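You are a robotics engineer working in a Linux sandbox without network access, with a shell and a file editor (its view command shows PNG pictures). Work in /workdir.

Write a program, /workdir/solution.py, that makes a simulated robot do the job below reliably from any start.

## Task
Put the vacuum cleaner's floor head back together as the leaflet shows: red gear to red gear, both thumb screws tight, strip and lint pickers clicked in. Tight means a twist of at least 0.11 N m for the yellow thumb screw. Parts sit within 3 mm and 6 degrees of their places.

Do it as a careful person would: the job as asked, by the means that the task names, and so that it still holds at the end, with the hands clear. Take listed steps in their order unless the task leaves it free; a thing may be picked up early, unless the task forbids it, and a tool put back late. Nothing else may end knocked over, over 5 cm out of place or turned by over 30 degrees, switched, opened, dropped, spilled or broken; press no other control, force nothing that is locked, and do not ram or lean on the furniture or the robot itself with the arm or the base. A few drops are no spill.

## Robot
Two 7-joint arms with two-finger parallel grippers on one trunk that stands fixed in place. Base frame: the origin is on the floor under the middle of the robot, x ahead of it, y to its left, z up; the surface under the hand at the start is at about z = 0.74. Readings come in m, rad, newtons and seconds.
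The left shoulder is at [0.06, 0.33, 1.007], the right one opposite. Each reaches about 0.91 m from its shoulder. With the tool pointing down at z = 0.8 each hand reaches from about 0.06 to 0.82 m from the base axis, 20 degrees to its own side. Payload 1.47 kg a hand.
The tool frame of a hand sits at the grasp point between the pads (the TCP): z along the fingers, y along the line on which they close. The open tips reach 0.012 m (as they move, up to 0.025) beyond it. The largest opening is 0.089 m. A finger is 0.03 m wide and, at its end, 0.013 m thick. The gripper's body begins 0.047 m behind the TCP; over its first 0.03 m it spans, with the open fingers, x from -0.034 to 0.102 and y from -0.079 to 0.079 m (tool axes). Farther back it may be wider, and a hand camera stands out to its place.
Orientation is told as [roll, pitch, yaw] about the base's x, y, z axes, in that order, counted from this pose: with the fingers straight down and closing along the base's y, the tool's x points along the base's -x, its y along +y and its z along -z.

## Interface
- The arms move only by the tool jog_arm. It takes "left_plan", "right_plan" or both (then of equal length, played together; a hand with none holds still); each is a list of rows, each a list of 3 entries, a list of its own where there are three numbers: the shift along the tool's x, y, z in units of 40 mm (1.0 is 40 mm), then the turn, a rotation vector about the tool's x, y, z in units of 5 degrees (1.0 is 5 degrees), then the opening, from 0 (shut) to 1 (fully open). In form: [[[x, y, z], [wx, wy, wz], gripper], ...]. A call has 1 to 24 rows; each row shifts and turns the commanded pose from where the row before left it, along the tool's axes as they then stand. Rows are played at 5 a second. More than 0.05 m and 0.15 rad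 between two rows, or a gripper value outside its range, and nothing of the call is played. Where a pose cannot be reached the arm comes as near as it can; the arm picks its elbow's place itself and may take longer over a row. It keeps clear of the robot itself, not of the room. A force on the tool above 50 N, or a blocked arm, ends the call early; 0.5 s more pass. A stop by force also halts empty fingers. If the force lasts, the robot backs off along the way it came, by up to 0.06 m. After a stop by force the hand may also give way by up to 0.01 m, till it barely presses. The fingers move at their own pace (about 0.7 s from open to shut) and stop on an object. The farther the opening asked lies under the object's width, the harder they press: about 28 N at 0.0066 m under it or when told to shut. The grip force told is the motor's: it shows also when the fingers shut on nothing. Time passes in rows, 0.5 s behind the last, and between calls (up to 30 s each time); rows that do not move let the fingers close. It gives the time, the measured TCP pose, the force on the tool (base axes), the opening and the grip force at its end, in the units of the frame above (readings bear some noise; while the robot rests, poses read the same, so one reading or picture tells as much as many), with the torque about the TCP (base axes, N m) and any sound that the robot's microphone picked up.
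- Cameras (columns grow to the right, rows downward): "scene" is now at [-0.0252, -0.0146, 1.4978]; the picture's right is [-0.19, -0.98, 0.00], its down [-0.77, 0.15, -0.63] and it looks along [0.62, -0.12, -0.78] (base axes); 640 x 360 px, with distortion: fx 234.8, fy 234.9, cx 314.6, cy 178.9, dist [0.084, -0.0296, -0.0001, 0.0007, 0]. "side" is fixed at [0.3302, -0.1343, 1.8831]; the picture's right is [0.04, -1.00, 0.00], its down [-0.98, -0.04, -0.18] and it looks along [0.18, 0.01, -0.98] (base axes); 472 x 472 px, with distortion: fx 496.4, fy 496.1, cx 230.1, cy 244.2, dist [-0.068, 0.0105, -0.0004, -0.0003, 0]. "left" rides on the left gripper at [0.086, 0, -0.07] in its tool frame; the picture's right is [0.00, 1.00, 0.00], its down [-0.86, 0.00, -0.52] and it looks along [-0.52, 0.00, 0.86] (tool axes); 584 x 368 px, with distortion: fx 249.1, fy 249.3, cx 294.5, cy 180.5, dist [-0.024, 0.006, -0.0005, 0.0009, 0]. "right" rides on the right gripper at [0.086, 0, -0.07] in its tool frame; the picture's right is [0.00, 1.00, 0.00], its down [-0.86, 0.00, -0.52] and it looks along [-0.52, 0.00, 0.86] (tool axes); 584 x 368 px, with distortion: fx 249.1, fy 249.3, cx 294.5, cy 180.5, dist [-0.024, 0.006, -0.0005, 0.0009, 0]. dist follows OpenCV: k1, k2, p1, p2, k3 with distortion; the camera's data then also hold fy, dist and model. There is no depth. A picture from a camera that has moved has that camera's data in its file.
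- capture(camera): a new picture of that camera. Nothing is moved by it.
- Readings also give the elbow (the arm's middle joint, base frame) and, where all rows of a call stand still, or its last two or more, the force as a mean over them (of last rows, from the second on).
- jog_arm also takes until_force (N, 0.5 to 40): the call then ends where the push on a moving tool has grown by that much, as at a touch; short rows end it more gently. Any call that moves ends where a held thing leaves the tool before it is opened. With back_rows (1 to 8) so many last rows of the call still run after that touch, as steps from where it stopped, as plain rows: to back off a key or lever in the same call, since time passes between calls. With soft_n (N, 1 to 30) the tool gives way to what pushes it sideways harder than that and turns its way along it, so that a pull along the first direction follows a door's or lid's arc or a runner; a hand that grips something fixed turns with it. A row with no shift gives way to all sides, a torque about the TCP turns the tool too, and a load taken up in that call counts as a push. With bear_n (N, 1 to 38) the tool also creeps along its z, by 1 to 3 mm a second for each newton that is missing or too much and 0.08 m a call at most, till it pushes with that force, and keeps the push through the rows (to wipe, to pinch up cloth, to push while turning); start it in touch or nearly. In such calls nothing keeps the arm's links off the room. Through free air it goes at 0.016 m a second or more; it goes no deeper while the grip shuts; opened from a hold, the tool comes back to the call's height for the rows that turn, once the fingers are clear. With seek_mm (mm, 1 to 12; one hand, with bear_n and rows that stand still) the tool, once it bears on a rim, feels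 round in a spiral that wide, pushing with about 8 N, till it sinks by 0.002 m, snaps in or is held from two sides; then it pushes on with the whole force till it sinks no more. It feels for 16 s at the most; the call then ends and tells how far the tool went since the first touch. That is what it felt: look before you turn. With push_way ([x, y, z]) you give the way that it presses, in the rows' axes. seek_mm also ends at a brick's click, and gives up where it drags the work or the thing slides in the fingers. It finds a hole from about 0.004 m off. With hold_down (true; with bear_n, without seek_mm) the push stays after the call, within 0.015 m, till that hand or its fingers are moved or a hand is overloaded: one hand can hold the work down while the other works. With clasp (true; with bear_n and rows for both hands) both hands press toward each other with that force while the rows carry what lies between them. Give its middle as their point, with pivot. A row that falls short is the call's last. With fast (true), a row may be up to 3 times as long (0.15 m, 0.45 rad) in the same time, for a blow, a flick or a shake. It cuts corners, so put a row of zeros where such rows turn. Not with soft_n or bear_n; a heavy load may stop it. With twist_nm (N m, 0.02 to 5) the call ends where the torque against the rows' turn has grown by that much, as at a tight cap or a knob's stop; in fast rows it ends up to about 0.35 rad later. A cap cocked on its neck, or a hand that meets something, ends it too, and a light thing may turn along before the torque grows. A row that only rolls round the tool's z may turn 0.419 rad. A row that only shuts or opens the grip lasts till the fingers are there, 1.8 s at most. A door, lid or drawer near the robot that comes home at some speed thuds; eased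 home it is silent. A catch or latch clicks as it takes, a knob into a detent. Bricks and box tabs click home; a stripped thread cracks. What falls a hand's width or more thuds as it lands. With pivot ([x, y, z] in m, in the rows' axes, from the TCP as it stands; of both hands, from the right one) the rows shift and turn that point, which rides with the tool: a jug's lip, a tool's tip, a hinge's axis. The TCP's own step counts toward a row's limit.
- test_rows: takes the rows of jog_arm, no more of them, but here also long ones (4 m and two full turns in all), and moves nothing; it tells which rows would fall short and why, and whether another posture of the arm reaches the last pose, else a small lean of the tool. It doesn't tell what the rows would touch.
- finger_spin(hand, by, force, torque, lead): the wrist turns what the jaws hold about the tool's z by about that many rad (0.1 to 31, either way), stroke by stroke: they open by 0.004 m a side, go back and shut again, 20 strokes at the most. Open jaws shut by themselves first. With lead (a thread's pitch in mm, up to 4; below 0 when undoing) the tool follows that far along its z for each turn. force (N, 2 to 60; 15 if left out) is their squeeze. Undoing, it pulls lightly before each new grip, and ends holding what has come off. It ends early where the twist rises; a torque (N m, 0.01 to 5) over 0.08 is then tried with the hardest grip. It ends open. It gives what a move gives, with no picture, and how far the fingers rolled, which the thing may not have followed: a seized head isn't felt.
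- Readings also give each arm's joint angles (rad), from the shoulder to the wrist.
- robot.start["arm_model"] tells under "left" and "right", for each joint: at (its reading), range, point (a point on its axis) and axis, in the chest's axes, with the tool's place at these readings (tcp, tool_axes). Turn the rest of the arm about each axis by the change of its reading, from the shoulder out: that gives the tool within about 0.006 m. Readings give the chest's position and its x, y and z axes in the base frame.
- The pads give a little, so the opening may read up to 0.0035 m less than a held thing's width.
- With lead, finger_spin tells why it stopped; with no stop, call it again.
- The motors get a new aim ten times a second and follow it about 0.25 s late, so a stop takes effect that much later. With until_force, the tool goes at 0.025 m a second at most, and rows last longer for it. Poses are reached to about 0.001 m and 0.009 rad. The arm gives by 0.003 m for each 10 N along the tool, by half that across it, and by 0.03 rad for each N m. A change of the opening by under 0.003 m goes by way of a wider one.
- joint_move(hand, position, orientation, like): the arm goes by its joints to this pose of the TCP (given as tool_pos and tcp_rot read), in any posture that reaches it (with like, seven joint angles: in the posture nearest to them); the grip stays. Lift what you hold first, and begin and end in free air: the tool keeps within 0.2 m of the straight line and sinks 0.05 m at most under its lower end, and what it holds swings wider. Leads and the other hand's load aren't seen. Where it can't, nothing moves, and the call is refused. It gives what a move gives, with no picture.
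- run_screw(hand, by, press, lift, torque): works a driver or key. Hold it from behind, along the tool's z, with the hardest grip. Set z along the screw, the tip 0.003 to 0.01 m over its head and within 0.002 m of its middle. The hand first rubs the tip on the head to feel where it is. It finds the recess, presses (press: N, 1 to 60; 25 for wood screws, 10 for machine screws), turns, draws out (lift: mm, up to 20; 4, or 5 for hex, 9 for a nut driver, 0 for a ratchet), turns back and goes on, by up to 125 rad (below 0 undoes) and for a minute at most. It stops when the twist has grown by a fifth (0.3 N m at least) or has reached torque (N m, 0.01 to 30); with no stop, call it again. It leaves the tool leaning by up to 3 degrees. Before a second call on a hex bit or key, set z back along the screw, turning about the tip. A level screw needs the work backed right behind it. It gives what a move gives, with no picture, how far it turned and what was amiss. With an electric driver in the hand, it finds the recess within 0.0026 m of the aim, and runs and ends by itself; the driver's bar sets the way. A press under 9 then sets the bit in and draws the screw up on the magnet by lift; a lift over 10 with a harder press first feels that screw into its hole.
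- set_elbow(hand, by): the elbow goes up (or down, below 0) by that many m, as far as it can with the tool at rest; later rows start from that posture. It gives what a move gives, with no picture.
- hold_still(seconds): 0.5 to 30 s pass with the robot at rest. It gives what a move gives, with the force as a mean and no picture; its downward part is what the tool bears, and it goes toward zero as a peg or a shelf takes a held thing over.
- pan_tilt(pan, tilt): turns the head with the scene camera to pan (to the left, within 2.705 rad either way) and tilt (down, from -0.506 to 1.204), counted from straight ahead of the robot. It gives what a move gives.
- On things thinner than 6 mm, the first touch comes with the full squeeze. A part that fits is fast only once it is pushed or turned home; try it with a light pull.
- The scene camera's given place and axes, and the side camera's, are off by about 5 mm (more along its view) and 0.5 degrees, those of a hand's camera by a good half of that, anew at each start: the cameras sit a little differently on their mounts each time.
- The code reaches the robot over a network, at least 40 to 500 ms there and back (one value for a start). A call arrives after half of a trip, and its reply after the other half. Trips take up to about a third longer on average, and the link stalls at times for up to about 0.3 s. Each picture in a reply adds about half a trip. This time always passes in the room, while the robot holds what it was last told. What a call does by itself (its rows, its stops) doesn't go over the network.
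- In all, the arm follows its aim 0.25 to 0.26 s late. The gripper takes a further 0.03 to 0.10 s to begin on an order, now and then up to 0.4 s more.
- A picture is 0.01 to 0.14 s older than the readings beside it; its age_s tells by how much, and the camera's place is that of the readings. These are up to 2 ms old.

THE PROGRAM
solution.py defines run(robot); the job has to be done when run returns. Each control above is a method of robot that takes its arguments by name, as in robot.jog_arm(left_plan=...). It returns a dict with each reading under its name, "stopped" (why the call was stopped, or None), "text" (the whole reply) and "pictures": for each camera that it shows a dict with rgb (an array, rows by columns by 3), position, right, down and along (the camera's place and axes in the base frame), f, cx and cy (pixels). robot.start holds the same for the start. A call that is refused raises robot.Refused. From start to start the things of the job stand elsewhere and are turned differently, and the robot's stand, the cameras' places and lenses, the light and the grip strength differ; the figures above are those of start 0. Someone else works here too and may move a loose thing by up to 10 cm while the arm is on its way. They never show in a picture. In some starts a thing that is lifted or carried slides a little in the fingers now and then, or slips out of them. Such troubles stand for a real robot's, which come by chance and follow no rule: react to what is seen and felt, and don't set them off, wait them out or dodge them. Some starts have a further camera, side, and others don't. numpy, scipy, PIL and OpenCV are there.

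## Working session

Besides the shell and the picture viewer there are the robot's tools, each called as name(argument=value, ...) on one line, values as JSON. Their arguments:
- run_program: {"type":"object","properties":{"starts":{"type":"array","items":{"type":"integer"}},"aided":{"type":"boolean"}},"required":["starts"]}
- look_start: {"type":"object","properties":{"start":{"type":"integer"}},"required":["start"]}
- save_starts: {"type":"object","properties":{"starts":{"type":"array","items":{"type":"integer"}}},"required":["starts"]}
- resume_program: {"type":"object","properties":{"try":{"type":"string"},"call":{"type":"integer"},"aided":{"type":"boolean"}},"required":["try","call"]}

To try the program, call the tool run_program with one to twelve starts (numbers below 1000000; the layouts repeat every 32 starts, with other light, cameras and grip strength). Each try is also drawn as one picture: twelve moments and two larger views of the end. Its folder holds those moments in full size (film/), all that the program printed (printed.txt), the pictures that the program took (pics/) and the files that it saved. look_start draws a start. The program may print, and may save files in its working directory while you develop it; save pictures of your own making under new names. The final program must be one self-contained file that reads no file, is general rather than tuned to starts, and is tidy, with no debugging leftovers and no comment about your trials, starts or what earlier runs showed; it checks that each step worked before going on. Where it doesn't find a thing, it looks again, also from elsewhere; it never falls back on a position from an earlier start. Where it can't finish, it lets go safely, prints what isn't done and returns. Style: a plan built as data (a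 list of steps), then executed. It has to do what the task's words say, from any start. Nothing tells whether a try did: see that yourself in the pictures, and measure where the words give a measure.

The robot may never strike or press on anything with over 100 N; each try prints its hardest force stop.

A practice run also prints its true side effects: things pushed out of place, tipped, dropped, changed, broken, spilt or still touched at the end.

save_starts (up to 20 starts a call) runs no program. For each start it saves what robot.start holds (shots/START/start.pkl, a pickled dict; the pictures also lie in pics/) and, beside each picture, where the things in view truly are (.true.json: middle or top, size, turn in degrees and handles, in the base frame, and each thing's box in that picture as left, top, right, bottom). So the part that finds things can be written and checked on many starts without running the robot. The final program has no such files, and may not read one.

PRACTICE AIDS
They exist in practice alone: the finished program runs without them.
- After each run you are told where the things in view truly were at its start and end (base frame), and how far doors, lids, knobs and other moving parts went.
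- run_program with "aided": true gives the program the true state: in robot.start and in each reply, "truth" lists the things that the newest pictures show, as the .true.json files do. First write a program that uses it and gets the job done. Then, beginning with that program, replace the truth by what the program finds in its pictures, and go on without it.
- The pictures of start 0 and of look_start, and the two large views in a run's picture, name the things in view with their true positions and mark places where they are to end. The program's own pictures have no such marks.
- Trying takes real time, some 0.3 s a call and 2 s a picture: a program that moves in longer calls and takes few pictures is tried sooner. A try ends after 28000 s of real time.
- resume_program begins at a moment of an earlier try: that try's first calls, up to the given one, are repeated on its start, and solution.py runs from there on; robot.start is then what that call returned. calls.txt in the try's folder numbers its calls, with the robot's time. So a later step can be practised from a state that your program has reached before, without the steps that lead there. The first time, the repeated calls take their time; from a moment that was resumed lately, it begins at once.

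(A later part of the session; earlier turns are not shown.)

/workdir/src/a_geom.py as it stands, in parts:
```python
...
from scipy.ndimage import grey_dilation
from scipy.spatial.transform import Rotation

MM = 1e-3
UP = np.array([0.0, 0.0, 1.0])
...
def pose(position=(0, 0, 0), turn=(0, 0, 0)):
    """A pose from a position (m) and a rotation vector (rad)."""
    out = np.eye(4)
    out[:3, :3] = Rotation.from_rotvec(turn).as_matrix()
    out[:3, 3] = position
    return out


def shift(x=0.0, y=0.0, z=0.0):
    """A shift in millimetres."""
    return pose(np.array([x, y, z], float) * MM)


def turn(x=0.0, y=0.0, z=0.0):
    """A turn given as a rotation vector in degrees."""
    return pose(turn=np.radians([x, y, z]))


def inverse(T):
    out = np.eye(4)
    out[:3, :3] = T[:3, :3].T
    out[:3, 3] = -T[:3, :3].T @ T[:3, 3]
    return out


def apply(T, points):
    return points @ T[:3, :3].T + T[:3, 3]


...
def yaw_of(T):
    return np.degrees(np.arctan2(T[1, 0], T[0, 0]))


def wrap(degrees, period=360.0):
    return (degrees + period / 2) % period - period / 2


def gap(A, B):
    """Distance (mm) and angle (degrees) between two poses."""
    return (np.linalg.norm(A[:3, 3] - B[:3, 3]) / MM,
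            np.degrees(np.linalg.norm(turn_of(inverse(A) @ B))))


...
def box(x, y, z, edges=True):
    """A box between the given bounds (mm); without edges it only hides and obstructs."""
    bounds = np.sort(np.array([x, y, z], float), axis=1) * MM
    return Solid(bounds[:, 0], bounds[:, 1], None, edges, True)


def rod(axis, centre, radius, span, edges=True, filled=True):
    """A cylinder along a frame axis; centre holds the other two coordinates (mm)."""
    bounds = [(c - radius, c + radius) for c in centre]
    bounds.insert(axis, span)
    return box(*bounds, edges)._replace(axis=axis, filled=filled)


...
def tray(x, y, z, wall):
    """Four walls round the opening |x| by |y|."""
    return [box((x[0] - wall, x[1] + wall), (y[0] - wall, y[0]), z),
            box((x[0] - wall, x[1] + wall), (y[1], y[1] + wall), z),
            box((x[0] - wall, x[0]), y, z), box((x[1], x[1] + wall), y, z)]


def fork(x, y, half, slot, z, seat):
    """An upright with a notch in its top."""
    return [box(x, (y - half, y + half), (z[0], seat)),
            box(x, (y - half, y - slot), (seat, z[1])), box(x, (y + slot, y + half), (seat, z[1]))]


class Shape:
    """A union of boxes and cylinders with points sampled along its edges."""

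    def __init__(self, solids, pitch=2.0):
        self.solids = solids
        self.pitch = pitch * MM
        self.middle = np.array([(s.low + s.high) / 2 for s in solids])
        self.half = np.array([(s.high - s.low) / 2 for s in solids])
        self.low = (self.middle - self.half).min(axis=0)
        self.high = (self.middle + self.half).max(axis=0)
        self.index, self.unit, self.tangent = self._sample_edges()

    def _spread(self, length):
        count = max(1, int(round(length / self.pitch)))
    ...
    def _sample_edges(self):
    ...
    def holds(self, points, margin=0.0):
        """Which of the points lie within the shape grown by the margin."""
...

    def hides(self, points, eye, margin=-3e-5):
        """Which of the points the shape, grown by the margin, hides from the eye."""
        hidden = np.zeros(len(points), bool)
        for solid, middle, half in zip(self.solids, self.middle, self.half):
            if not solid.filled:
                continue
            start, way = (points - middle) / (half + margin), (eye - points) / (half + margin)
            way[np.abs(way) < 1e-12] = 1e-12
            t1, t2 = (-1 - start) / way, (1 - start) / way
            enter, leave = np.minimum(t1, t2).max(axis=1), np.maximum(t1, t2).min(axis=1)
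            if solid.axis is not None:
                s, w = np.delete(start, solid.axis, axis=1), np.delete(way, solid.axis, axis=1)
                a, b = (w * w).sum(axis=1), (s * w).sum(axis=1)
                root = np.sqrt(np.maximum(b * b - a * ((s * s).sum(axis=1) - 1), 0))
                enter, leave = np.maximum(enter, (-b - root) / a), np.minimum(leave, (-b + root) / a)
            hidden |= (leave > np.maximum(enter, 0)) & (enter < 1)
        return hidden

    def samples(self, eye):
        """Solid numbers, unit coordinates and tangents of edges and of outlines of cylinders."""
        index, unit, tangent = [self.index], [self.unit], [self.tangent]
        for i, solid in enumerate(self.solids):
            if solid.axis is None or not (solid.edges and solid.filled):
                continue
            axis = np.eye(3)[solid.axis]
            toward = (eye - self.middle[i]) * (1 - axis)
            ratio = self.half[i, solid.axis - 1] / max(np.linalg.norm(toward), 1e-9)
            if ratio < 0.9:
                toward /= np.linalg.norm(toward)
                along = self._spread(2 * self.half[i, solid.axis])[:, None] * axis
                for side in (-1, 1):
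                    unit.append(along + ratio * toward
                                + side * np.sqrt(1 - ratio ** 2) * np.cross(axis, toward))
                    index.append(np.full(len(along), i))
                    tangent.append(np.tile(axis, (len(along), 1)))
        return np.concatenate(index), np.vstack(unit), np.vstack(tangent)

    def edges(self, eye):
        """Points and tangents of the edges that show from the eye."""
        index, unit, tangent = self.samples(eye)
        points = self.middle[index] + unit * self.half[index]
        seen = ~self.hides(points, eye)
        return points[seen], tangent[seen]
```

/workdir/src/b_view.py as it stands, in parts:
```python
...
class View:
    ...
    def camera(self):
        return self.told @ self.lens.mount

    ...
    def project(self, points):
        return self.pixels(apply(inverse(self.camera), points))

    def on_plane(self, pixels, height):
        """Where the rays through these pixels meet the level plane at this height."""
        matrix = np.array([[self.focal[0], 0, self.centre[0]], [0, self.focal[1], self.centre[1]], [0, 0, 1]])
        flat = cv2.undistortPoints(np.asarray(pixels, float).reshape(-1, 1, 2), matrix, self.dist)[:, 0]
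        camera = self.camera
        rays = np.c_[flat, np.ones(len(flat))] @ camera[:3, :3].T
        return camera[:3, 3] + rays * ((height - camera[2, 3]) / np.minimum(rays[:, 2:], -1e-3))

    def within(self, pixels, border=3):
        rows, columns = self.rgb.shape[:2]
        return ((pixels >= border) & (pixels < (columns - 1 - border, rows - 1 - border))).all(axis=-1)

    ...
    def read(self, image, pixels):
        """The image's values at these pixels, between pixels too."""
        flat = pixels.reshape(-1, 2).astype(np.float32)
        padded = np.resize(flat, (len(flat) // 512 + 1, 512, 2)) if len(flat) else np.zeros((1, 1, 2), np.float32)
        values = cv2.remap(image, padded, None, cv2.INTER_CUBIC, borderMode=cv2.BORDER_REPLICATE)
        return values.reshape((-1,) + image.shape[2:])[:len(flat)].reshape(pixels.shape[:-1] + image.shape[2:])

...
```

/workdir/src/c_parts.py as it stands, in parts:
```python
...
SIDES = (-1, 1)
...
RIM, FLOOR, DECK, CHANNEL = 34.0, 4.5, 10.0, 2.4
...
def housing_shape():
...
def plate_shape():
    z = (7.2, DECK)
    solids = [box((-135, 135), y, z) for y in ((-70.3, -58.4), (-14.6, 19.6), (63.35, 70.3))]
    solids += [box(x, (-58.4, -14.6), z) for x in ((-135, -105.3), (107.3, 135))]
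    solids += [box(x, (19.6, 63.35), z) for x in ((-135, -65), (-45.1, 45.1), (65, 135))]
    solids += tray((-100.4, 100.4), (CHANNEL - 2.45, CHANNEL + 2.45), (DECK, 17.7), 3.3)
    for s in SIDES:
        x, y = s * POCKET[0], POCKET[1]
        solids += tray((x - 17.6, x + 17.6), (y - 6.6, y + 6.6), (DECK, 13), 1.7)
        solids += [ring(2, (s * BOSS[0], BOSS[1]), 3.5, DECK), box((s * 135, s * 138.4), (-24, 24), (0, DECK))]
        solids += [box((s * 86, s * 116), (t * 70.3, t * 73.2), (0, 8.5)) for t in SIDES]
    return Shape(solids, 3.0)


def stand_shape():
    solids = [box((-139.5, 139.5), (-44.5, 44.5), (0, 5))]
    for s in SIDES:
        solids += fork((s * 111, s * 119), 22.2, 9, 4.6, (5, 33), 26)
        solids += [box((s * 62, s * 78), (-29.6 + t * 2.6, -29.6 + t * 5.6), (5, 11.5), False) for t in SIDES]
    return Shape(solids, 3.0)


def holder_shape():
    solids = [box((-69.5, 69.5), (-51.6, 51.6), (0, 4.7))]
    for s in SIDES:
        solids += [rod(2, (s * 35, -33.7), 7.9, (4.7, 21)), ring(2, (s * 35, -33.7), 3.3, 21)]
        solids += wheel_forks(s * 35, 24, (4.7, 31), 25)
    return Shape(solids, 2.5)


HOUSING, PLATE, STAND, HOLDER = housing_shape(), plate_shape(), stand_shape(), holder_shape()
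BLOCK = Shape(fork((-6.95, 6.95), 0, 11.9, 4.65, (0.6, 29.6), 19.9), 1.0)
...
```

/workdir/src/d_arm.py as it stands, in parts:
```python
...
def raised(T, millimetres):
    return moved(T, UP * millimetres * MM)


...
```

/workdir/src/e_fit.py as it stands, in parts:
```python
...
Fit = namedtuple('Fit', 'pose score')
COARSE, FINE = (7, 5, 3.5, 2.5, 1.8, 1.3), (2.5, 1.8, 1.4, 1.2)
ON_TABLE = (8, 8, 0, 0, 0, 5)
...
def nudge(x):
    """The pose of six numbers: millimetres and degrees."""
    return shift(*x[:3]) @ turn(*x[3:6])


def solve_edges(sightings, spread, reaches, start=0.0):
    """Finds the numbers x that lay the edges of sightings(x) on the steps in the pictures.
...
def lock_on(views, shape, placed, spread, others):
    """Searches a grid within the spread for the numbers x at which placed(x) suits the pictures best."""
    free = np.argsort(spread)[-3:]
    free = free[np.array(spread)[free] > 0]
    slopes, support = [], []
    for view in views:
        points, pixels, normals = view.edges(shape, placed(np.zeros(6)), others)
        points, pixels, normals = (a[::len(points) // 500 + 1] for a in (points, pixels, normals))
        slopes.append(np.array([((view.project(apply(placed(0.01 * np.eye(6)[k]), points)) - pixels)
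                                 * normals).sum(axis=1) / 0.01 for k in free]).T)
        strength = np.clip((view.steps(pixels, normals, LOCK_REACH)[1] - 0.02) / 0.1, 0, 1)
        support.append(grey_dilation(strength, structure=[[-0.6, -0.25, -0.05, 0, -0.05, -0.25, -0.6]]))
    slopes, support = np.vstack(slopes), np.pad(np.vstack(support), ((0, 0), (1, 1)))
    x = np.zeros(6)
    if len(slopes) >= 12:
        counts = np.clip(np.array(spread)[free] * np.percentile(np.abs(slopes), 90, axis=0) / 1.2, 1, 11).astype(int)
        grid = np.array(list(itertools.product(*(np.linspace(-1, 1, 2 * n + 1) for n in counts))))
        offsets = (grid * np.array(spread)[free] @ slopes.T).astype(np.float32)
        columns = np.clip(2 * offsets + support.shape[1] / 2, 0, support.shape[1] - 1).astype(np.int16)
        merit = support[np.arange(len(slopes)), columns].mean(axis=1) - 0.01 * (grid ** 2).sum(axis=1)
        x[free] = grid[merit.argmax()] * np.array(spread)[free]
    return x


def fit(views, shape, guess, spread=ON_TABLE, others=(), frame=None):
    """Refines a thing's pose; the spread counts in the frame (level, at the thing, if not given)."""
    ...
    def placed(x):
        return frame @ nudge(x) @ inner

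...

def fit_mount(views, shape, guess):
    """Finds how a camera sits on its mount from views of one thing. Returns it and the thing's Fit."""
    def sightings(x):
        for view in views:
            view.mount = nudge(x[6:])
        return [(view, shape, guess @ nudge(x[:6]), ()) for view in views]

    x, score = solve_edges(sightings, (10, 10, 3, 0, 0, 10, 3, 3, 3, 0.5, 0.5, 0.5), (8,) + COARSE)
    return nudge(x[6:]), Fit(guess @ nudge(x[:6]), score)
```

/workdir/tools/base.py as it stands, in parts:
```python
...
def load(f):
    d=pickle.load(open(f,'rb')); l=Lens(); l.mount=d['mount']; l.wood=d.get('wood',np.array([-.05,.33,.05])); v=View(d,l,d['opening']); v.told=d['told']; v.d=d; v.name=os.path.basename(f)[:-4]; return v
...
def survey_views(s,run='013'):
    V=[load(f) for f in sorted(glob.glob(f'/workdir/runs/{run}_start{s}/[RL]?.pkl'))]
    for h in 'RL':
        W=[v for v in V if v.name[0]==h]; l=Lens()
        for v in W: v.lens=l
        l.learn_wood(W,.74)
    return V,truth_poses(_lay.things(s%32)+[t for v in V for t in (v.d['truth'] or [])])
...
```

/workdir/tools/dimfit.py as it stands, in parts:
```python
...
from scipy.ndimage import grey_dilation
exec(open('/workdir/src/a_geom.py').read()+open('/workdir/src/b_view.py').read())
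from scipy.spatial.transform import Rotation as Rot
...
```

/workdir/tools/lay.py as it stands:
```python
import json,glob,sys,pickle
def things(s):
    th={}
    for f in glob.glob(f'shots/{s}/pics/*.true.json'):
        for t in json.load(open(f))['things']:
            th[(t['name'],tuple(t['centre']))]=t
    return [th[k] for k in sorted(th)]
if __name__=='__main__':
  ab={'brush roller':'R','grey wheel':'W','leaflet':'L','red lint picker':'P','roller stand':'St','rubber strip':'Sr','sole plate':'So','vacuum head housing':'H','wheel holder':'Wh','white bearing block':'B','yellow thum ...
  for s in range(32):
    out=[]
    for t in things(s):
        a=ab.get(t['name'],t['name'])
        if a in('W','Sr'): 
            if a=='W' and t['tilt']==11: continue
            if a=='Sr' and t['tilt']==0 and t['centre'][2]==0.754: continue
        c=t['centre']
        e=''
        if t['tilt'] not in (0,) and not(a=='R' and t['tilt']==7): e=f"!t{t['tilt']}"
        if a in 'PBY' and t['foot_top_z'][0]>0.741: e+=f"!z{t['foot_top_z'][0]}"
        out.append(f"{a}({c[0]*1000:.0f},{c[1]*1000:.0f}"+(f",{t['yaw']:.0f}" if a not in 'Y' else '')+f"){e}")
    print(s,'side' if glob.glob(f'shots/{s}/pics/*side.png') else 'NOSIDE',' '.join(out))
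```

View /workdir/view/a.png

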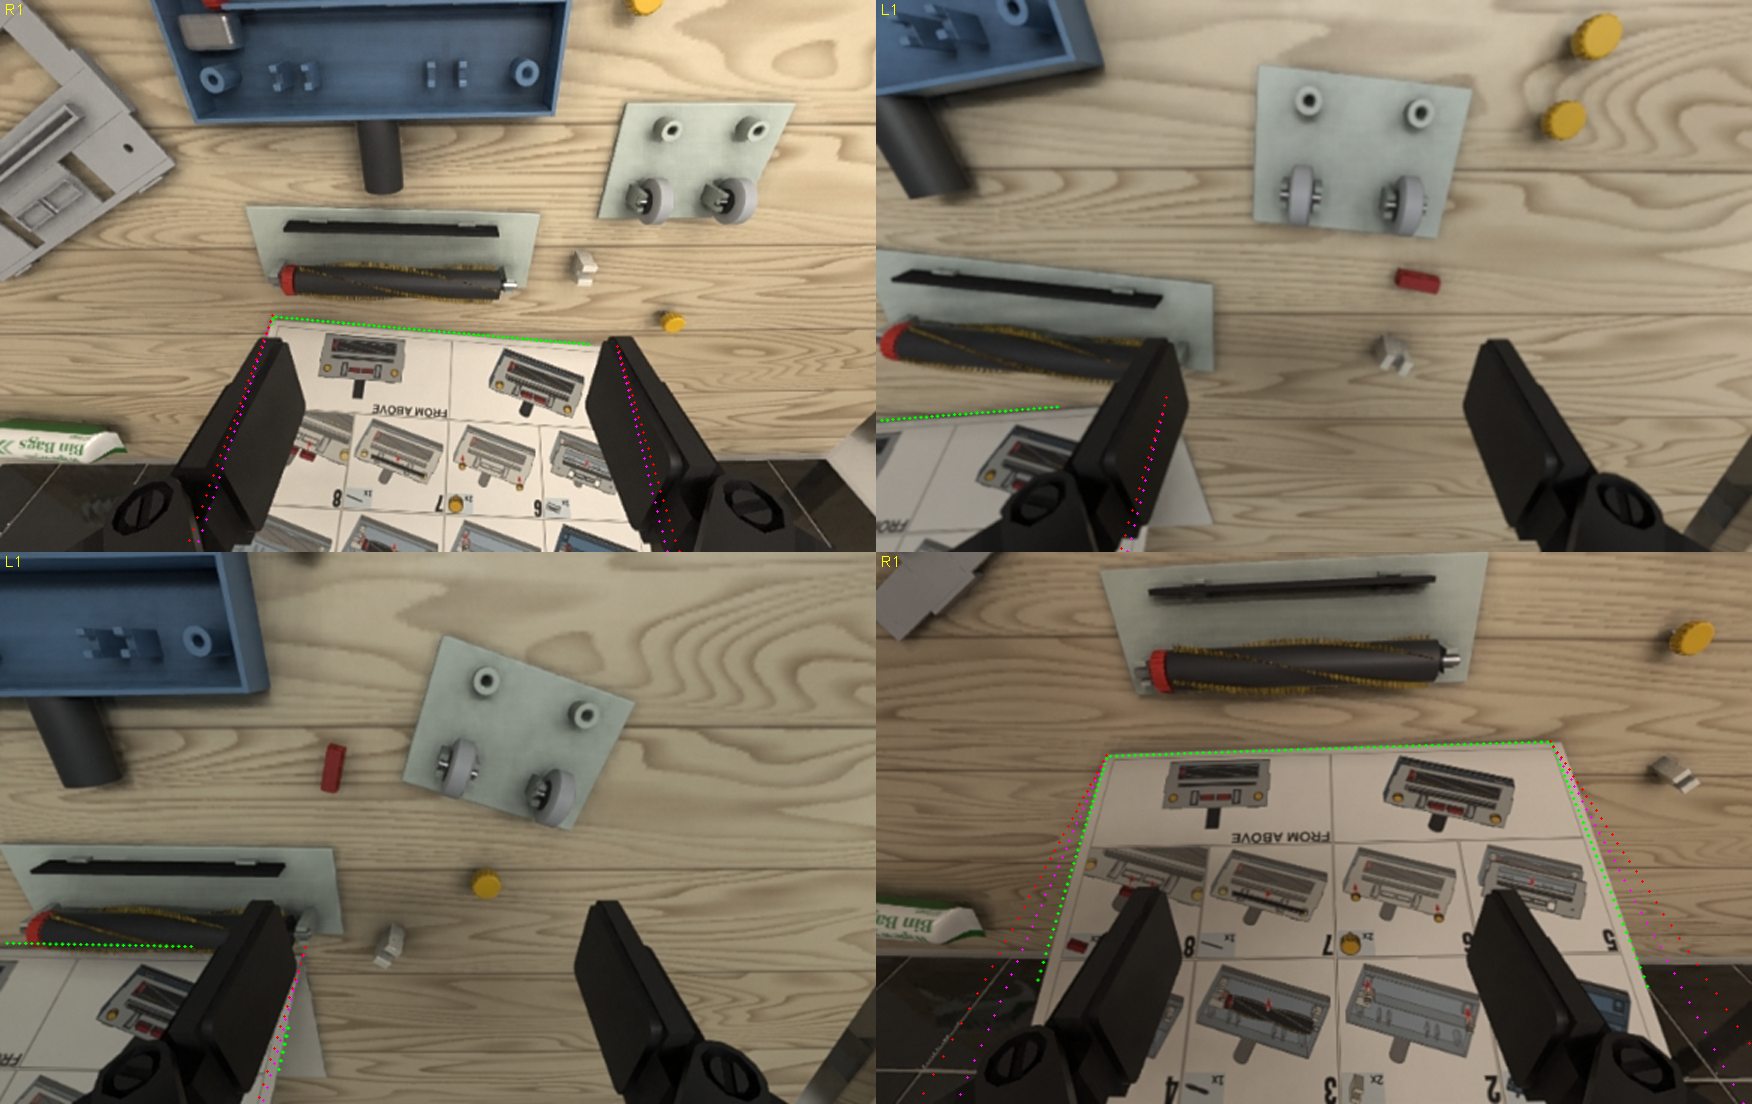

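```bash
cd /workdir && python3 - <<'E'
s=open('src/c_parts.py').read()
s=s[:s.index("HOUSING, PLATE, STAND, HOLDER =")]
s=s.replace("tray((-100.4, 100.4), (CHANNEL - 2.45, CHANNEL + 2.45), (DECK, 17.7), 3.3)","tray((-100.6, 100.6), (CHANNEL - 2.7, CHANNEL + 2.7), (DECK, 17.7), 3.0)")
s=s.replace("tray((x - 17.6, x + 17.6), (y - 6.6, y + 6.6), (DECK, 13), 1.7)","tray((x - 17.7, x + 17.7), (y - 6.75, y + 6.75), (DECK, 13), 1.4)").replace("BOSS[1]), 3.5, DECK)","BOSS[1]), 3.7, DECK)")
s+='''Kind = namedtuple('Kind', 'name count shape paint alike rests')
HALF_TURN = (np.eye(4), turn(z=180))
ROLLED = tuple(turn(x=angle) for angle in range(0, 360, 10))
UPRIGHT = np.eye(4)


def patch(x, y, z):
    """All points (m) with these coordinates (mm)."""
    return np.array(list(itertools.product(x, y, z)), float) * MM


HOUSING = Kind('housing', 1, housing_shape(),
               [('blue', patch((-120, -60, 0, 60), (-60, -30, 20, 60), [10])), ('dark', patch([0], (90, 115), [18]))],
               [UPRIGHT], [UPRIGHT])
STAND = Kind('roller stand', 1, stand_shape(),
             [('mint', patch((-130, -60, 0, 60, 130), (-40, -10), [4]))], [UPRIGHT], [UPRIGHT])
HOLDER = Kind('wheel holder', 1, holder_shape(),
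              [('mint', patch((-60, 0, 60), (-42, 0, 42), [4]))], [UPRIGHT], [UPRIGHT])
LEAFLET = Kind('leaflet', 1,
               Shape([box((-210, 210), (0, 24), (-0.5, 0)), box((-210, 210), (24, 300), (-40, 0), False),
                      box((-210, 210), (60, 300), (-170, -40), False)], 6.0),
               [('white', patch(range(-200, 201, 40), (4, 11), [0]))], [UPRIGHT], [turn(x=62)])
BLOCK = Kind('bearing block', 2, Shape(fork((-6.9, 6.9), 0, 11.85, 4.65, (0.3, 29.7), 19.9), 1.0),
             [('white', patch([0], (-8, 8), (8, 16, 26)))], HALF_TURN, [UPRIGHT])
ROLLER = Kind('brush roller', 1,
              Shape([rod(0, (0, 0), 14.7, (-103.9, 92.5)), rod(0, (0, 0), 14.8, (94, 103.9)),
                     rod(0, (0, 0), 4.8, (-108.9, 108.9)), rod(0, (0, 0), 3.9, (-121.8, -108.9)),
                     rod(0, (0, 0), 3.0, (108.9, 121.8))], 2.0),
              [('dark', patch(range(-90, 80, 20), [0], [0])), ('red', patch([99], (-10, 0, 10), (0, 10)))],
              ROLLED, [UPRIGHT])
WHEEL = Kind('wheel', 2,
             Shape([rod(0, (0, 0), 19.9, (-5.3, 5.3)), rod(0, (0, 0), 10.9, (-7.05, 7.05)),
                    rod(0, (0, 0), 2.9, (-13.2, 13.2))], 1.5),
             [('grey', patch([0], (-12, 0, 12), [15]))], [a @ b for a in HALF_TURN for b in ROLLED], [UPRIGHT])
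PLATE = Kind('sole plate', 1, plate_shape(),
             [('grey', patch((-122, -85, 85, 122), (-64, 16, 62), [9]))], [UPRIGHT], [UPRIGHT])
SCREW = Kind('thumb screw', 2, Shape([rod(2, (0, 0), 11.3, (15, 24)), rod(2, (0, 0), 2.8, (0, 15))], 1.0),
             [('yellow', patch((-5, 5), (-5, 5), [21]))], [turn(z=angle) for angle in range(0, 360, 20)], [UPRIGHT])
STRIP = Kind('rubber strip', 1, Shape([box((-99.8, 99.8), (-1.95, 1.95), (0, 17.6))], 2.0),
             [('dark', patch(range(-90, 91, 20), [0], [13]))], HALF_TURN, [UPRIGHT])
PICKER = Kind('lint picker', 2,
              Shape([box((-16.8, 16.8), (-5.9, 5.9), (0.3, 10.5)), box((-16.4, 16.4), (-5.6, 5.6), (10.5, 13.4))], 1.0),
              [('red', patch((-11, 0, 11), [0], (5, 9)))], HALF_TURN, [UPRIGHT])

NESTS = {   # places on the stands that are made for a kind of part
    ROLLER.name: (STAND, [shift(0, 22.2, 30) @ half for half in HALF_TURN]),
    STRIP.name: (STAND, [shift(0, -29.6, 5)]),
    WHEEL.name: (HOLDER, [shift(s * 35, 24, 28) for s in SIDES]),
    SCREW.name: (HOLDER, [shift(s * 35, -33.7, 6) for s in SIDES])}
'''
open('src/c_parts.py','w').write(s)

s=open('src/e_fit.py').read()
s=s.replace('''    """Searches a grid within the spread for the numbers x at which placed(x) suits the pictures best."""''','''    """Searches a grid within the spread for the x at which placed(x) suits the pictures best."""''')
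s=s.replace('''    x = np.zeros(6)
    if len(slopes) >= 12:
        counts = np.clip(np.array(spread)[free] * np.percentile(np.abs(slopes), 90, axis=0) / 1.2, 1, 11).astype(int)
        grid = np.array(list(itertools.product(*(np.linspace(-1, 1, 2 * n + 1) for n in counts))))
        offsets = (grid * np.array(spread)[free] @ slopes.T).astype(np.float32)
        columns = np.clip(2 * offsets + support.shape[1] / 2, 0, support.shape[1] - 1).astype(np.int16)
        merit = support[np.arange(len(slopes)), columns].mean(axis=1) - 0.01 * (grid ** 2).sum(axis=1)
        x[free] = grid[merit.argmax()] * np.array(spread)[free]
    return x
''','''    x, reach = np.zeros(6), np.array(spread, float)[free]
    if len(slopes) >= 12:
        counts = np.clip(reach * np.percentile(np.abs(slopes), 90, axis=0) / 1.2, 1, 11).astype(int)
        grid = np.array(list(itertools.product(*(np.linspace(-1, 1, 2 * n + 1) for n in counts))))
        offsets = (grid * reach @ slopes.T).astype(np.float32)
        columns = np.clip(2 * offsets + support.shape[1] / 2, 0, support.shape[1] - 1).astype(np.int16)
        merit = support[np.arange(len(slopes)), columns].mean(axis=1) - 0.01 * (grid ** 2).sum(axis=1)
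        x[free] = grid[merit.argmax()] * reach
    return x
''')
s=s[:s.index("def fit_mount")]+'''def fit_mount(views, shape, guess, spread):
    """Learns how the views' camera sits on its mount from one thing; spread is that of its pose."""
    lens = views[0].lens
    lens.mount = np.eye(4)
    spread = np.array(tuple(spread) + (3, 3, 3, 0.5, 0.5, 0.5))
    seen = []
    for view in views:
        rough = fit([view], shape, guess, (10, 10, 0, 0, 0, 3)).pose
        single = fit([view], shape, rough, (4, 4, 5, 1, 1, 1))
        points = view.edges(shape, single.pose)[0][::10]
        if single.score > 0.5:
            seen.append((view, points, view.project(apply(single.pose, points))))

    def sightings(x):
        lens.mount = nudge(x[6:])
        return [(view, shape, guess @ nudge(x[:6]), ()) for view in views]

    def misfit(shares):
        where = sightings(shares * spread)[0][2]
        return np.concatenate([(view.project(apply(where, points)) - pixels).ravel()
                               for view, points, pixels in seen] + [shares])

    start = least_squares(misfit, np.zeros(12), loss='soft_l1').x * spread
    x, score = solve_edges(sightings, spread, FINE, start)
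    return Fit(guess @ nudge(x[:6]), score)
'''
s=s.replace("COARSE, FINE = (7, 5, 3.5, 2.5, 1.8, 1.3), (2.5, 1.8, 1.4, 1.2)","FINE = (2.5, 1.8, 1.4, 1.2)")
open('src/e_fit.py','w').write(s)
s=open('src/a_geom.py').read()
s=s.replace("from scipy.spatial","from scipy.optimize import least_squares\nfrom scipy.spatial")
s=s.replace('''        self.index, self.unit, self.tangent = self._sample_edges()
''','''        self.index, self.unit, self.tangent = self._sample_edges()
        self.points = self.middle[self.index] + self.unit * self.half[self.index]
''')
open('src/a_geom.py','w').write(s)
E
cat > src/f_find.py <<'E'


# ------------------------------------------------------------------ finding things

CELL = 2.5 * MM
WORK_AREA = (np.array([0.55, -0.1, 0.0]), np.array([0.45, 0.75]))   # middle and half sizes
SURE = 0.42


def resting(kind, rest):
    """The pose of a thing that rests at the origin with this turn."""
    return pose(-UP * apply(rest, kind.shape.points)[:, 2].min().round(3)) @ rest


def paint_share(views, kind, where, others=()):
    """How far the views show the kind's colours where they should be, from 0 to 1."""
    shares = []
    for colour, points in kind.paint:
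        points = apply(where, points)
        seen = np.concatenate([view.read(view.share(colour), view.project(points[view.clear(points, others)]))
                               for view in views])
        shares.append(np.clip(seen.mean() / 0.6, 0, 1) if len(seen) else 0.5)
    return float(np.mean(shares))


def best_views(views, kind, where, others=(), count=3):
    """Those of the views that show a thing largest."""
    points = apply(where, kind.shape.points[::len(kind.shape.points) // 60 + 1])
    worth = np.array([view.clear(points, others).mean() / np.linalg.norm(view.camera[:3, 3] - where[:3, 3])
                      for view in views])
    return [views[i] for i in np.argsort(-worth)[:count] if worth[i] > max(0.3 * worth.max(), 0.3)]


def recognise(views, kind, guess, spread=ON_TABLE, others=(), frame=None):
    """Fits a kind's shape near the guess; the score counts both its edges and its colours."""
    views = best_views(views, kind, guess, others)
    if not views:
        return Fit(guess, 0.0)
    where, score = fit(views, kind.shape, guess, spread, others, frame)
    return Fit(where, score * paint_share(views, kind, where, others))


def top_view(views, colour, height, area, others):
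    """Grid points on a level plane, the colour's share at each, and which of them were seen."""
    (x, y, _), (across_x, across_y) = area
    grid = np.mgrid[x - across_x:x + across_x:CELL, y - across_y:y + across_y:CELL, height:height + 1]
    grid = np.moveaxis(grid[..., 0], 0, -1)
    total, weight = np.zeros(grid.shape[:2]), np.zeros(grid.shape[:2])
    for view in views:
        rows, columns = view.rgb.shape[:2]
        coarse = np.mgrid[0:rows:4, 0:columns:4][::-1].transpose(1, 2, 0)
        clear = view.clear(view.on_plane(coarse, height), others).reshape(coarse.shape[:2])
        clear = cv2.erode(clear.astype(np.float32), np.ones((3, 3)))
        pixels = view.project(grid)
        worth = (view.within(pixels) & (view.read(clear, pixels / 4) > 0.5)) / ((grid - view.camera[:3, 3]) ** 2).sum(-1)
        total += worth * view.read(view.share(colour), pixels)
        weight += worth
    return grid, (total / np.maximum(weight, 1e-9)).astype(np.float32), (weight > 0).astype(np.float32)


def footprint(shape, where):
    """Masks of a shape seen from above and of a band round it."""
    size = int(np.linalg.norm(shape.points, axis=1).max() / CELL) + 7
    cells = np.mgrid[-size:size + 1, -size:size + 1, -1:0].reshape(3, -1).T * CELL
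    back = inverse(where)
    outlined = Shape([solid for solid in shape.solids if solid.edges], 1e3)
    inside, whole = (part.hides(apply(back, cells), apply(back, 100 * UP), 0.5 * MM).reshape(2 * size + 1, -1)
                     .astype(np.float32) for part in (outlined, shape))
    return inside, cv2.dilate(inside, np.ones((11, 11))) * (1 - cv2.dilate(whole, np.ones((3, 3))))


def patches(views, kind, rest, level, area, others, count):
    """Places where a patch of the kind's colour and outline shows; each with its likely poses."""
    shape, rest = kind.shape, resting(kind, rest)
    volumes = np.prod(shape.half, axis=1) * [solid.edges for solid in shape.solids]
    height = level + apply(rest, volumes @ shape.middle / volumes.sum())[2]
    grid, share, seen = top_view(views, kind.paint[0][0], height, area, others)
    masks = footprint(shape, rest)
    size = len(masks[0])
    repeats = sum(abs((rest @ alike @ inverse(rest))[2, 2] - 1) < 1e-6 for alike in kind.alike)
    yaws = np.arange(0, 360 / repeats, 20 if size < 40 else 5)
    merits = []
    for yaw in yaws:
        turning = cv2.getRotationMatrix2D((size // 2, size // 2), yaw, 1)
        inside, band = (cv2.filter2D(share, -1, mask, borderType=cv2.BORDER_CONSTANT)
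                        / np.maximum(cv2.filter2D(seen, -1, mask, borderType=cv2.BORDER_CONSTANT), 0.5 * mask.sum())
                        for mask in (cv2.warpAffine(mask, turning, (size, size)) for mask in masks))
        merits.append(inside - band)
    merits = np.array(merits)
    best = merits.max(axis=0)
    for _ in range(count):
        i, j = np.unravel_index(best.argmax(), best.shape)
        if best[i, j] < 0.2:
            return
        near = np.s_[max(i - 8, 0):i + 9, max(j - 8, 0):j + 9]
        by_yaw = merits[(slice(None),) + near].reshape(len(yaws), -1)
        tops = by_yaw.max(axis=1)
        likely = (tops > 0.75 * best[i, j]) & ((size < 40) | (tops >= np.maximum(np.roll(tops, 1), np.roll(tops, -1))))
        places = grid[near].reshape(-1, 3)[by_yaw.argmax(axis=1)] + UP * (level - height)
        yield [pose(places[k]) @ turn(z=yaws[k]) @ rest for k in np.flatnonzero(likely)]
        best[near] = 0


def overlaps(shape, where, others, margin):
    """Whether the shape reaches into one of the others, each grown by the margin (m)."""
    points = apply(where, shape.points)
    for other, place in others:
        local = apply(inverse(place), points)
        near = ((local >= other.low - margin) & (local <= other.high + margin)).all(axis=1)
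        if near.any() and other.holds(local[near], margin).any():
            return True
    return False


def search(views, kind, table, area, others, count=1):
    """Fits of up to so many things of a kind that lie on the table or on a base, the best first."""
    found = []
    for rest, level in itertools.product(kind.rests, (table, table + 4.7 * MM) if kind.count > 1 else [table]):
        for guesses in patches(views, kind, rest, level, area, others, 2 * count + 1):
            if level > table and not overlaps(kind.shape, raised(guesses[0], -3), others, 1 * MM):
                continue
            spread = (12, 12, 0, 0, 0, 3) if len(kind.shape.points) > 500 or kind.count == 1 else (8, 8, 0, 0, 0, 10)
            rough = max((recognise(views, kind, guess, spread, others) for guess in guesses), key=lambda f: f.score)
            found.append(recognise(views, kind, rough.pose, (3, 3, 0, 0, 0, 4), others))
    kept = []
    for candidate in sorted(found, key=lambda f: -f.score):
        if len(kept) < count and not overlaps(kind.shape, candidate.pose, others, -1.5 * MM) and not any(
                gap(candidate.pose, other.pose)[0] < 20 for other in kept):
            kept.append(candidate)
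    return kept
E
cat > tools/t_find.py <<'E'
exec(open('/workdir/tools/base.py').read())
import time
KK=dict(housing=HOUSING,leaflet=LEAFLET,plate=PLATE,stand=STAND,holder=HOLDER,roller=ROLLER,strip=STRIP,wheel=WHEEL,screw=SCREW,picker=PICKER,block=BLOCK)
for s in map(int,sys.argv[1:]):
    V,T=survey_views(s); known=[]; P={}; out=[]
    for n,k in KK.items():
        t0=time.time(); got=[]; W=V[:3] if k.count==1 and n!='holder' else V
        if k.name in NESTS:
            b,ns=NESTS[k.name]
            got=sorted([recognise(W,k,P[b.name]@x,(4,4,0,0,0,2),known) for x in ns],key=lambda f:-f.score)[:k.count]
            out.append('[nest '+' '.join('%.2f'%f.score for f in got)+']')
            got=[f for f in got if f.score>SURE]
        if len(got)<k.count: got+=search(W,k,.74,WORK_AREA,known,k.count-len(got)+1)
        for f in got[:k.count]: known.append((k.shape,f.pose)); P[k.name]=f.pose
        e=[]
        for f in got:
            t=min(T.get(n,[np.eye(4)]),key=lambda t:gap(t,f.pose)[0])
            e.append('%.2f/%.0fmm/%.0f'%(f.score,gap(t,f.pose)[0],min(abs(wrap(yaw_of(t@a)-yaw_of(f.pose))) for a in k.alike)))
        out.append(f"{n} {' '.join(e)} ({time.time()-t0:.1f}s);")
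    print(s,' '.join(out),flush=True)
E
python3 tools/t_find.py 0 1 6
```

```text
0 housing 0.52/5mm/0 0.26/108mm/0 (17.0s); leaflet 0.99/194mm/0 0.73/5mm/2 (8.7s); plate  (8.0s); stand 0.44/3mm/0 0.42/63mm/0 (13.6s); holder 0.58/4mm/0 (14.1s); [nest 0.67] roller 0.67/6mm/1 (0.2s); [nest 0.58] strip 0.58/4mm/0 (0.1s); [nest 0.67 0.62] wheel 0.67/3mm/0 0.62/3mm/0 (0.4s); [nest 0.00 0.00] screw 0.75/4mm/3 0.66/3mm/4 (4.5s); picker 0.63/4mm/0 0.58/3mm/0 0.13/478mm/83 (7.9s); block 0.57/4mm/0 0.38/584mm/77 0.34/304mm/48 (12.7s);
1 housing 0.56/2mm/0 (8.2s); leaflet 0.00/242mm/63 0.00/214mm/63 (6.0s); plate  (10.8s); stand 0.40/4mm/180 0.38/109mm/2 (16.2s); holder 0.36/2mm/1 (18.3s); [nest 0.15] roller 0.39/752mm/92 0.22/727mm/92 (14.3s); [nest 0.31] strip  (5.4s); [nest 0.35 0.32] wheel 0.49/712mm/44 0.46/4mm/0 0.45/4mm/1 (19.1s); [nest 0.00 0.00] screw 0.52/6mm/6 0.37/2mm/2 (6.6s); picker 0.59/5mm/1 0.49/2mm/0 0.31/419mm/84 (19.9s); block 0.35/885mm/28 0.31/973mm/28 0.23/515mm/39 (13.2s);
6 housing 0.63/2mm/0 0.46/24mm/0 (15.6s); leaflet 0.99/33mm/0 0.99/28mm/0 (8.8s); plate 0.11/401mm/77 (13.8s); stand 0.62/2mm/1 0.31/20mm/11 (12.2s); holder 0.37/1mm/0 0.14/23mm/0 (18.4s); [nest 0.51] roller 0.51/3mm/0 (0.3s); [nest 0.78] strip 0.78/5mm/1 (0.1s); [nest 0.33 0.28] wheel 0.42/618mm/77 0.37/702mm/76 0.23/382mm/2 (16.1s); [nest 0.20 0.00] screw 0.47/2mm/5 0.46/1mm/6 (7.3s); picker 0.47/2mm/0 0.43/5mm/1 (8.6s); block 0.50/2mm/0 0.48/2mm/3 0.29/922mm/62 (12.8s);
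```

```bash
cd /workdir && python3 - <<'E'
s=open('src/a_geom.py').read()
old=s[s.index("    def hides(self"):s.index("    def samples(self")]
new='''    def hides(self, points, eye, margin=-3e-5):
        """Which of the points the shape, grown by the margin, hides from the eye."""
        hidden = np.zeros(len(points), bool)
        rest = np.flatnonzero(crosses(points, eye, (self.low + self.high) / 2, (self.high - self.low) / 2 + margin))
        for solid, middle, half in zip(self.solids, self.middle, self.half):
            if solid.filled and len(rest):
                met = crosses(points[rest], eye, middle, half + margin, solid.axis)
                hidden[rest[met]] = True
                rest = rest[~met]
        return hidden

'''
s=s.replace(old,new)
s=s.replace('''class Shape:
''','''def crosses(points, eye, middle, half, axis=None):
    """Which of the lines from the points to the eye pass through a box, or a cylinder within it."""
    start, way = ((points - middle) / half).T.copy(), ((eye - points) / half).T.copy() + 1e-12
    t1, t2 = (-1 - start) / way, (1 - start) / way
    enter, leave = np.minimum(t1, t2).max(axis=0), np.maximum(t1, t2).min(axis=0)
    if axis is not None:
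        s, w = np.delete(start, axis, axis=0), np.delete(way, axis, axis=0)
        a, b = (w * w).sum(axis=0), (s * w).sum(axis=0)
        root = np.sqrt(np.maximum(b * b - a * ((s * s).sum(axis=0) - 1), 0))
        enter, leave = np.maximum(enter, (-b - root) / a), np.minimum(leave, (-b + root) / a)
    return (leave > np.maximum(enter, 0)) & (enter < 1)


class Shape:
''')
open('src/a_geom.py','w').write(s)
s=open('src/e_fit.py').read()
s=s.replace("a[::len(points) // 500 + 1]","a[::len(points) * len(views) // 450 + 1]")
open('src/e_fit.py','w').write(s)
s=open('src/c_parts.py').read()
old=s[s.index("LEAFLET = "):s.index("BLOCK = ")]
s=s.replace(old,'''LEAFLET = Kind('leaflet', 1, Shape([box((-210, 210), (0, 300), (-0.2, 0)), box((-209, 209), (1, 299), (-3, -0.2), False),
                                    box((-209, 209), (90, 299), (-170, -3), False)], 6.0),
               [('white', patch(range(-200, 201, 50), (4, 12), [0])), ('white', patch((-198, 198), (20, 50, 90), [0])),
                ('wood', patch(range(-200, 201, 50), [-3], [6])), ('wood', patch((-222, 222), [-1], [2]))],
               [UPRIGHT], [turn(x=62)])
''')
open('src/c_parts.py','w').write(s)
s=open('src/f_find.py').read()
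s=s.replace("CELL = 2.5 * MM\n","")
s=s.replace("def top_view(views, colour, height, area, others):","def top_view(views, colour, height, area, others, cell):").replace(":CELL",":cell")
old=s[s.index("def footprint"):s.index("def overlaps")]
new='''def patches(views, kind, rest, level, area, others, count):
    """Places where a patch of the kind's colour and outline shows; each with its likely poses."""
    shape, rest = kind.shape, resting(kind, rest)
    small = is_small(kind)
    cell, yaw_step = (2.5 * MM, 20) if small else (5 * MM, 5)
    volumes = np.prod(shape.half, axis=1)
    height = level + apply(rest, volumes @ shape.middle / volumes.sum())[2]
    grid, share, seen = top_view(views, kind.paint[0][0], height, area, others, cell)
    half = int(np.linalg.norm(shape.points, axis=1).max() / cell) + 6
    size, back = 2 * half + 1, inverse(rest)
    cells = np.mgrid[-half:half + 1, -half:half + 1, -1:0].reshape(3, -1).T * cell
    outline = shape.hides(apply(back, cells), apply(back, 100 * UP), 0.5 * MM).reshape(size, size).astype(np.float32)
    surround = cv2.dilate(outline, np.ones((9, 9))) - cv2.dilate(outline, np.ones((3, 3)))

    def mean_under(mask, yaw):
        mask = cv2.warpAffine(mask, cv2.getRotationMatrix2D((half, half), yaw, 1), (size, size))
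        total, count_seen = (cv2.filter2D(image, -1, mask, borderType=cv2.BORDER_CONSTANT) for image in (share, seen))
        return total / np.maximum(count_seen, 0.5 * mask.sum())

    repeats = sum(abs((rest @ alike @ back)[2, 2] - 1) < 1e-6 for alike in kind.alike)
    yaws = np.arange(0, 360 / repeats, yaw_step)
    merits = np.array([mean_under(outline, yaw) - mean_under(surround, yaw) for yaw in yaws])
    best = merits.max(axis=0)
    least = max(0.2, 0.4 * best.max())
    for _ in range(count):
        i, j = np.unravel_index(best.argmax(), best.shape)
        if best[i, j] < least:
            return
        near = np.s_[max(i - 8, 0):i + 9, max(j - 8, 0):j + 9]
        by_yaw = merits[(slice(None),) + near].reshape(len(yaws), -1)
        tops = by_yaw.max(axis=1)
        likely = (tops > 0.7 * best[i, j]) & (small | (tops >= np.maximum(np.roll(tops, 1), np.roll(tops, -1))))
        places = grid[near].reshape(-1, 3)[by_yaw.argmax(axis=1)] + UP * (level - height)
        yield [pose(places[k]) @ turn(z=yaws[k]) @ rest for k in np.flatnonzero(likely)]
        best[near] = 0


'''
s=s.replace(old,new)
s=s.replace('''def resting(''','''def is_small(kind):
    return (kind.shape.high - kind.shape.low).max() < 60 * MM


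def resting(''')
s=s.replace("if kind.count > 1 else [table]","if is_small(kind) else [table]").replace("spread = (12, 12, 0, 0, 0, 3) if len(kind.shape.points) > 500 or kind.count == 1 else (8, 8, 0, 0, 0, 10)","spread = (8, 8, 0, 0, 0, 10) if is_small(kind) else (12, 12, 0, 0, 0, 3)")
s+='''

def search_leaflet(views, table, others):
    """The Fit of the leaflet, which stands behind the work and faces the robot."""
    grid = np.mgrid[0.5:1.05:0.006, -0.6:0.4:0.02, table:table + 1].reshape(3, -1).T
    guesses = []
    for yaw in range(-126, -53, 3):
        turned, merit = turn(z=yaw) @ LEAFLET.rests[0], 0
        for colour, points in LEAFLET.paint:
            for view in views:
                pixels = view.project(grid[:, None] + apply(turned, points))
                merit += (view.read(view.share(colour), pixels) * view.within(pixels)).sum(axis=1) \\
                    / np.sqrt(len(points))
        guesses.append((merit.max(), pose(grid[merit.argmax()]) @ turned))
    guess = max(guesses, key=lambda g: g[0])[1]
    return recognise(views, LEAFLET, guess, (6, 20, 0, 0, 0, 2), others)
'''
open('src/f_find.py','w').write(s)
s=open('tools/t_find.py').read()
s=s.replace("        if len(got)<k.count:","        if n=='leaflet': got=[search_leaflet(W,.74,known)]\n        if len(got)<k.count:")
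s=s.replace("V,T=survey_views(s);","V,T=survey_views(s); emulate(s,V,T);")
s=s.replace("for s in map","""def emulate(s,V,T):
    f=f'/workdir/view/mount{s}.pkl'
    if os.path.exists(f):
        V[0].lens.mount,V[-1].lens.mount=pickle.load(open(f,'rb')); return
    items=[(KK[n].shape,T[n][0]) for n in('housing','plate','stand','holder') if n in T]
    def sight(x):
        V[0].lens.mount=nudge(x[:6]); V[-1].lens.mount=nudge(x[6:12])
        return [(v,sh,t@nudge([x[12+3*i],x[13+3*i],0,0,0,x[14+3*i]]),()) for v in V for i,(sh,t) in enumerate(items)]
    x,sc=solve_edges(sight,(3,3,3,.5,.5,.5)*2+(.03,.03,.3)*len(items),(7,6,5,4,3,2,1.5,1.3))
    print('emulated',x[:12].round(1),sc); pickle.dump((V[0].lens.mount,V[-1].lens.mount),open(f,'wb'))
for s in map""")
open('tools/t_find.py','w').write(s)
E
export OMP_NUM_THREADS=1 OPENBLAS_NUM_THREADS=1; python3 -m cProfile -s cumtime tools/t_find.py 0 1 6 | head -45 | cut -c1-600
```

```text
emulated [ 1.4  3.7  0.   0.  -0.3 -0.1  1.8  2.2  1.5  0.  -0.2  0.2] 0.6940122179926332
         2204520 function calls (2185394 primitive calls) in 19.660 seconds

   Ordered by: cumulative time

   ncalls  tottime  percall  cumtime  percall filename:lineno(function)
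    534/1    0.010    0.000   19.666   19.666 {built-in method builtins.exec}
        1    0.001    0.001   19.666   19.666 t_find.py:1(<module>)
        4    0.001    0.000   10.186    2.546 f_find.py:112(search)
       42    0.211    0.005    6.218    0.148 e_fit.py:16(solve_edges)
       14    0.017    0.001    5.988    0.428 f_find.py:64(patches)
      576    0.094    0.000    5.279    0.009 f_find.py:78(mean_under)
     1728    0.006    0.000    5.096    0.003 f_find.py:80(<genexpr>)
     1152    5.090    0.004    5.090    0.004 {filter2D}
       41    0.001    0.000    4.444    0.108 f_find.py:37(recognise)
       41    0.004    0.000    4.191    0.102 e_fit.py:77(fit)
        1    0.000    0.000    3.398    3.398 t_find.py:4(emulate)
      522    0.048    0.000    3.337    0.006 b_view.py:131(edges)
6320/4055    0.005    0.000    3.139    0.001 {built-in method builtins.max}
       37    0.000    0.000    3.134    0.085 f_find.py:120(<genexpr>)
     8325    0.035    0.000    2.697    0.000 b_view.py:100(project)
        1    0.073    0.073    2.476    2.476 f_find.py:130(search_leaflet)
      522    0.095    0.000    2.407    0.005 a_geom.py:201(edges)
     1729    0.575    0.000    2.370    0.001 a_geom.py:171(hides)
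       72    0.005    0.000    2.355    0.033 __init__.py:1(<module>)
        1    0.001    0.001    2.289    2.289 c_parts.py:1(<module>)
       17    0.003    0.000    2.283    0.134 a_geom.py:116(__init__)
       17    0.134    0.008    2.280    0.134 a_geom.py:130(_sample_edges)
     4098    1.297    0.000    1.903    0.000 a_geom.py:159(holds)
    17506    1.356    0.000    1.750    0.000 a_geom.py:100(crosses)
     8325    1.314    0.000    1.737    0.000 b_view.py:89(pixels)
      856    0.063    0.000    1.645    0.002 e_fit.py:34(misfit)
      522    0.382    0.001    1.621    0.003 b_view.py:141(steps)
     2022    0.032    0.000    1.470    0.001 b_view.py:124(read)
   148537    1.390    0.000    1.390    0.000 {method 'reduce' of 'numpy.ufunc' objects}
       41    0.332    0.008    1.360    0.033 e_fit.py:53(lock_on)
      456    0.037    0.000    1.314    0.003 b_view.py:153(nearest_steps)
     2022    1.265    0.001    1.265    0.001 {remap}
      526    0.038    0.000    1.048    0.002 {built-in method builtins.sum}
     2088    0.175    0.000    1.009    0.000 b_view.py:146(<genexpr>)
    19311    0.942    0.000    0.942    0.000 a_geom.py:42(apply)
      786    0.051    0.000    0.905    0.001 b_view.py:115(clear)
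        1    0.000    0.000    0.893    0.893 c_parts.py:27(plate_shape)
    648/6    0.006    0.000    0.877    0.146 <frozen importlib._bootstrap>:1349(_find_and_load)
    646/6    0.004    0.000    0.876    0.146 <frozen importlib._bootstrap>:1304(_find_and_load_unlocked)
```

```bash
cd /workdir && export OMP_NUM_THREADS=1 OPENBLAS_NUM_THREADS=1; python3 tools/t_find.py 0 2>&1 | tail -5
```

```text
Traceback (most recent call last):
  File "/workdir/tools/t_find.py", line 20, in <module>
    got=sorted([recognise(W,k,P[b.name]@x,(4,4,0,0,0,2),known) for x in ns],key=lambda f:-f.score)[:k.count]
                              ~^^^^^^^^
KeyError: 'wheel holder'
```

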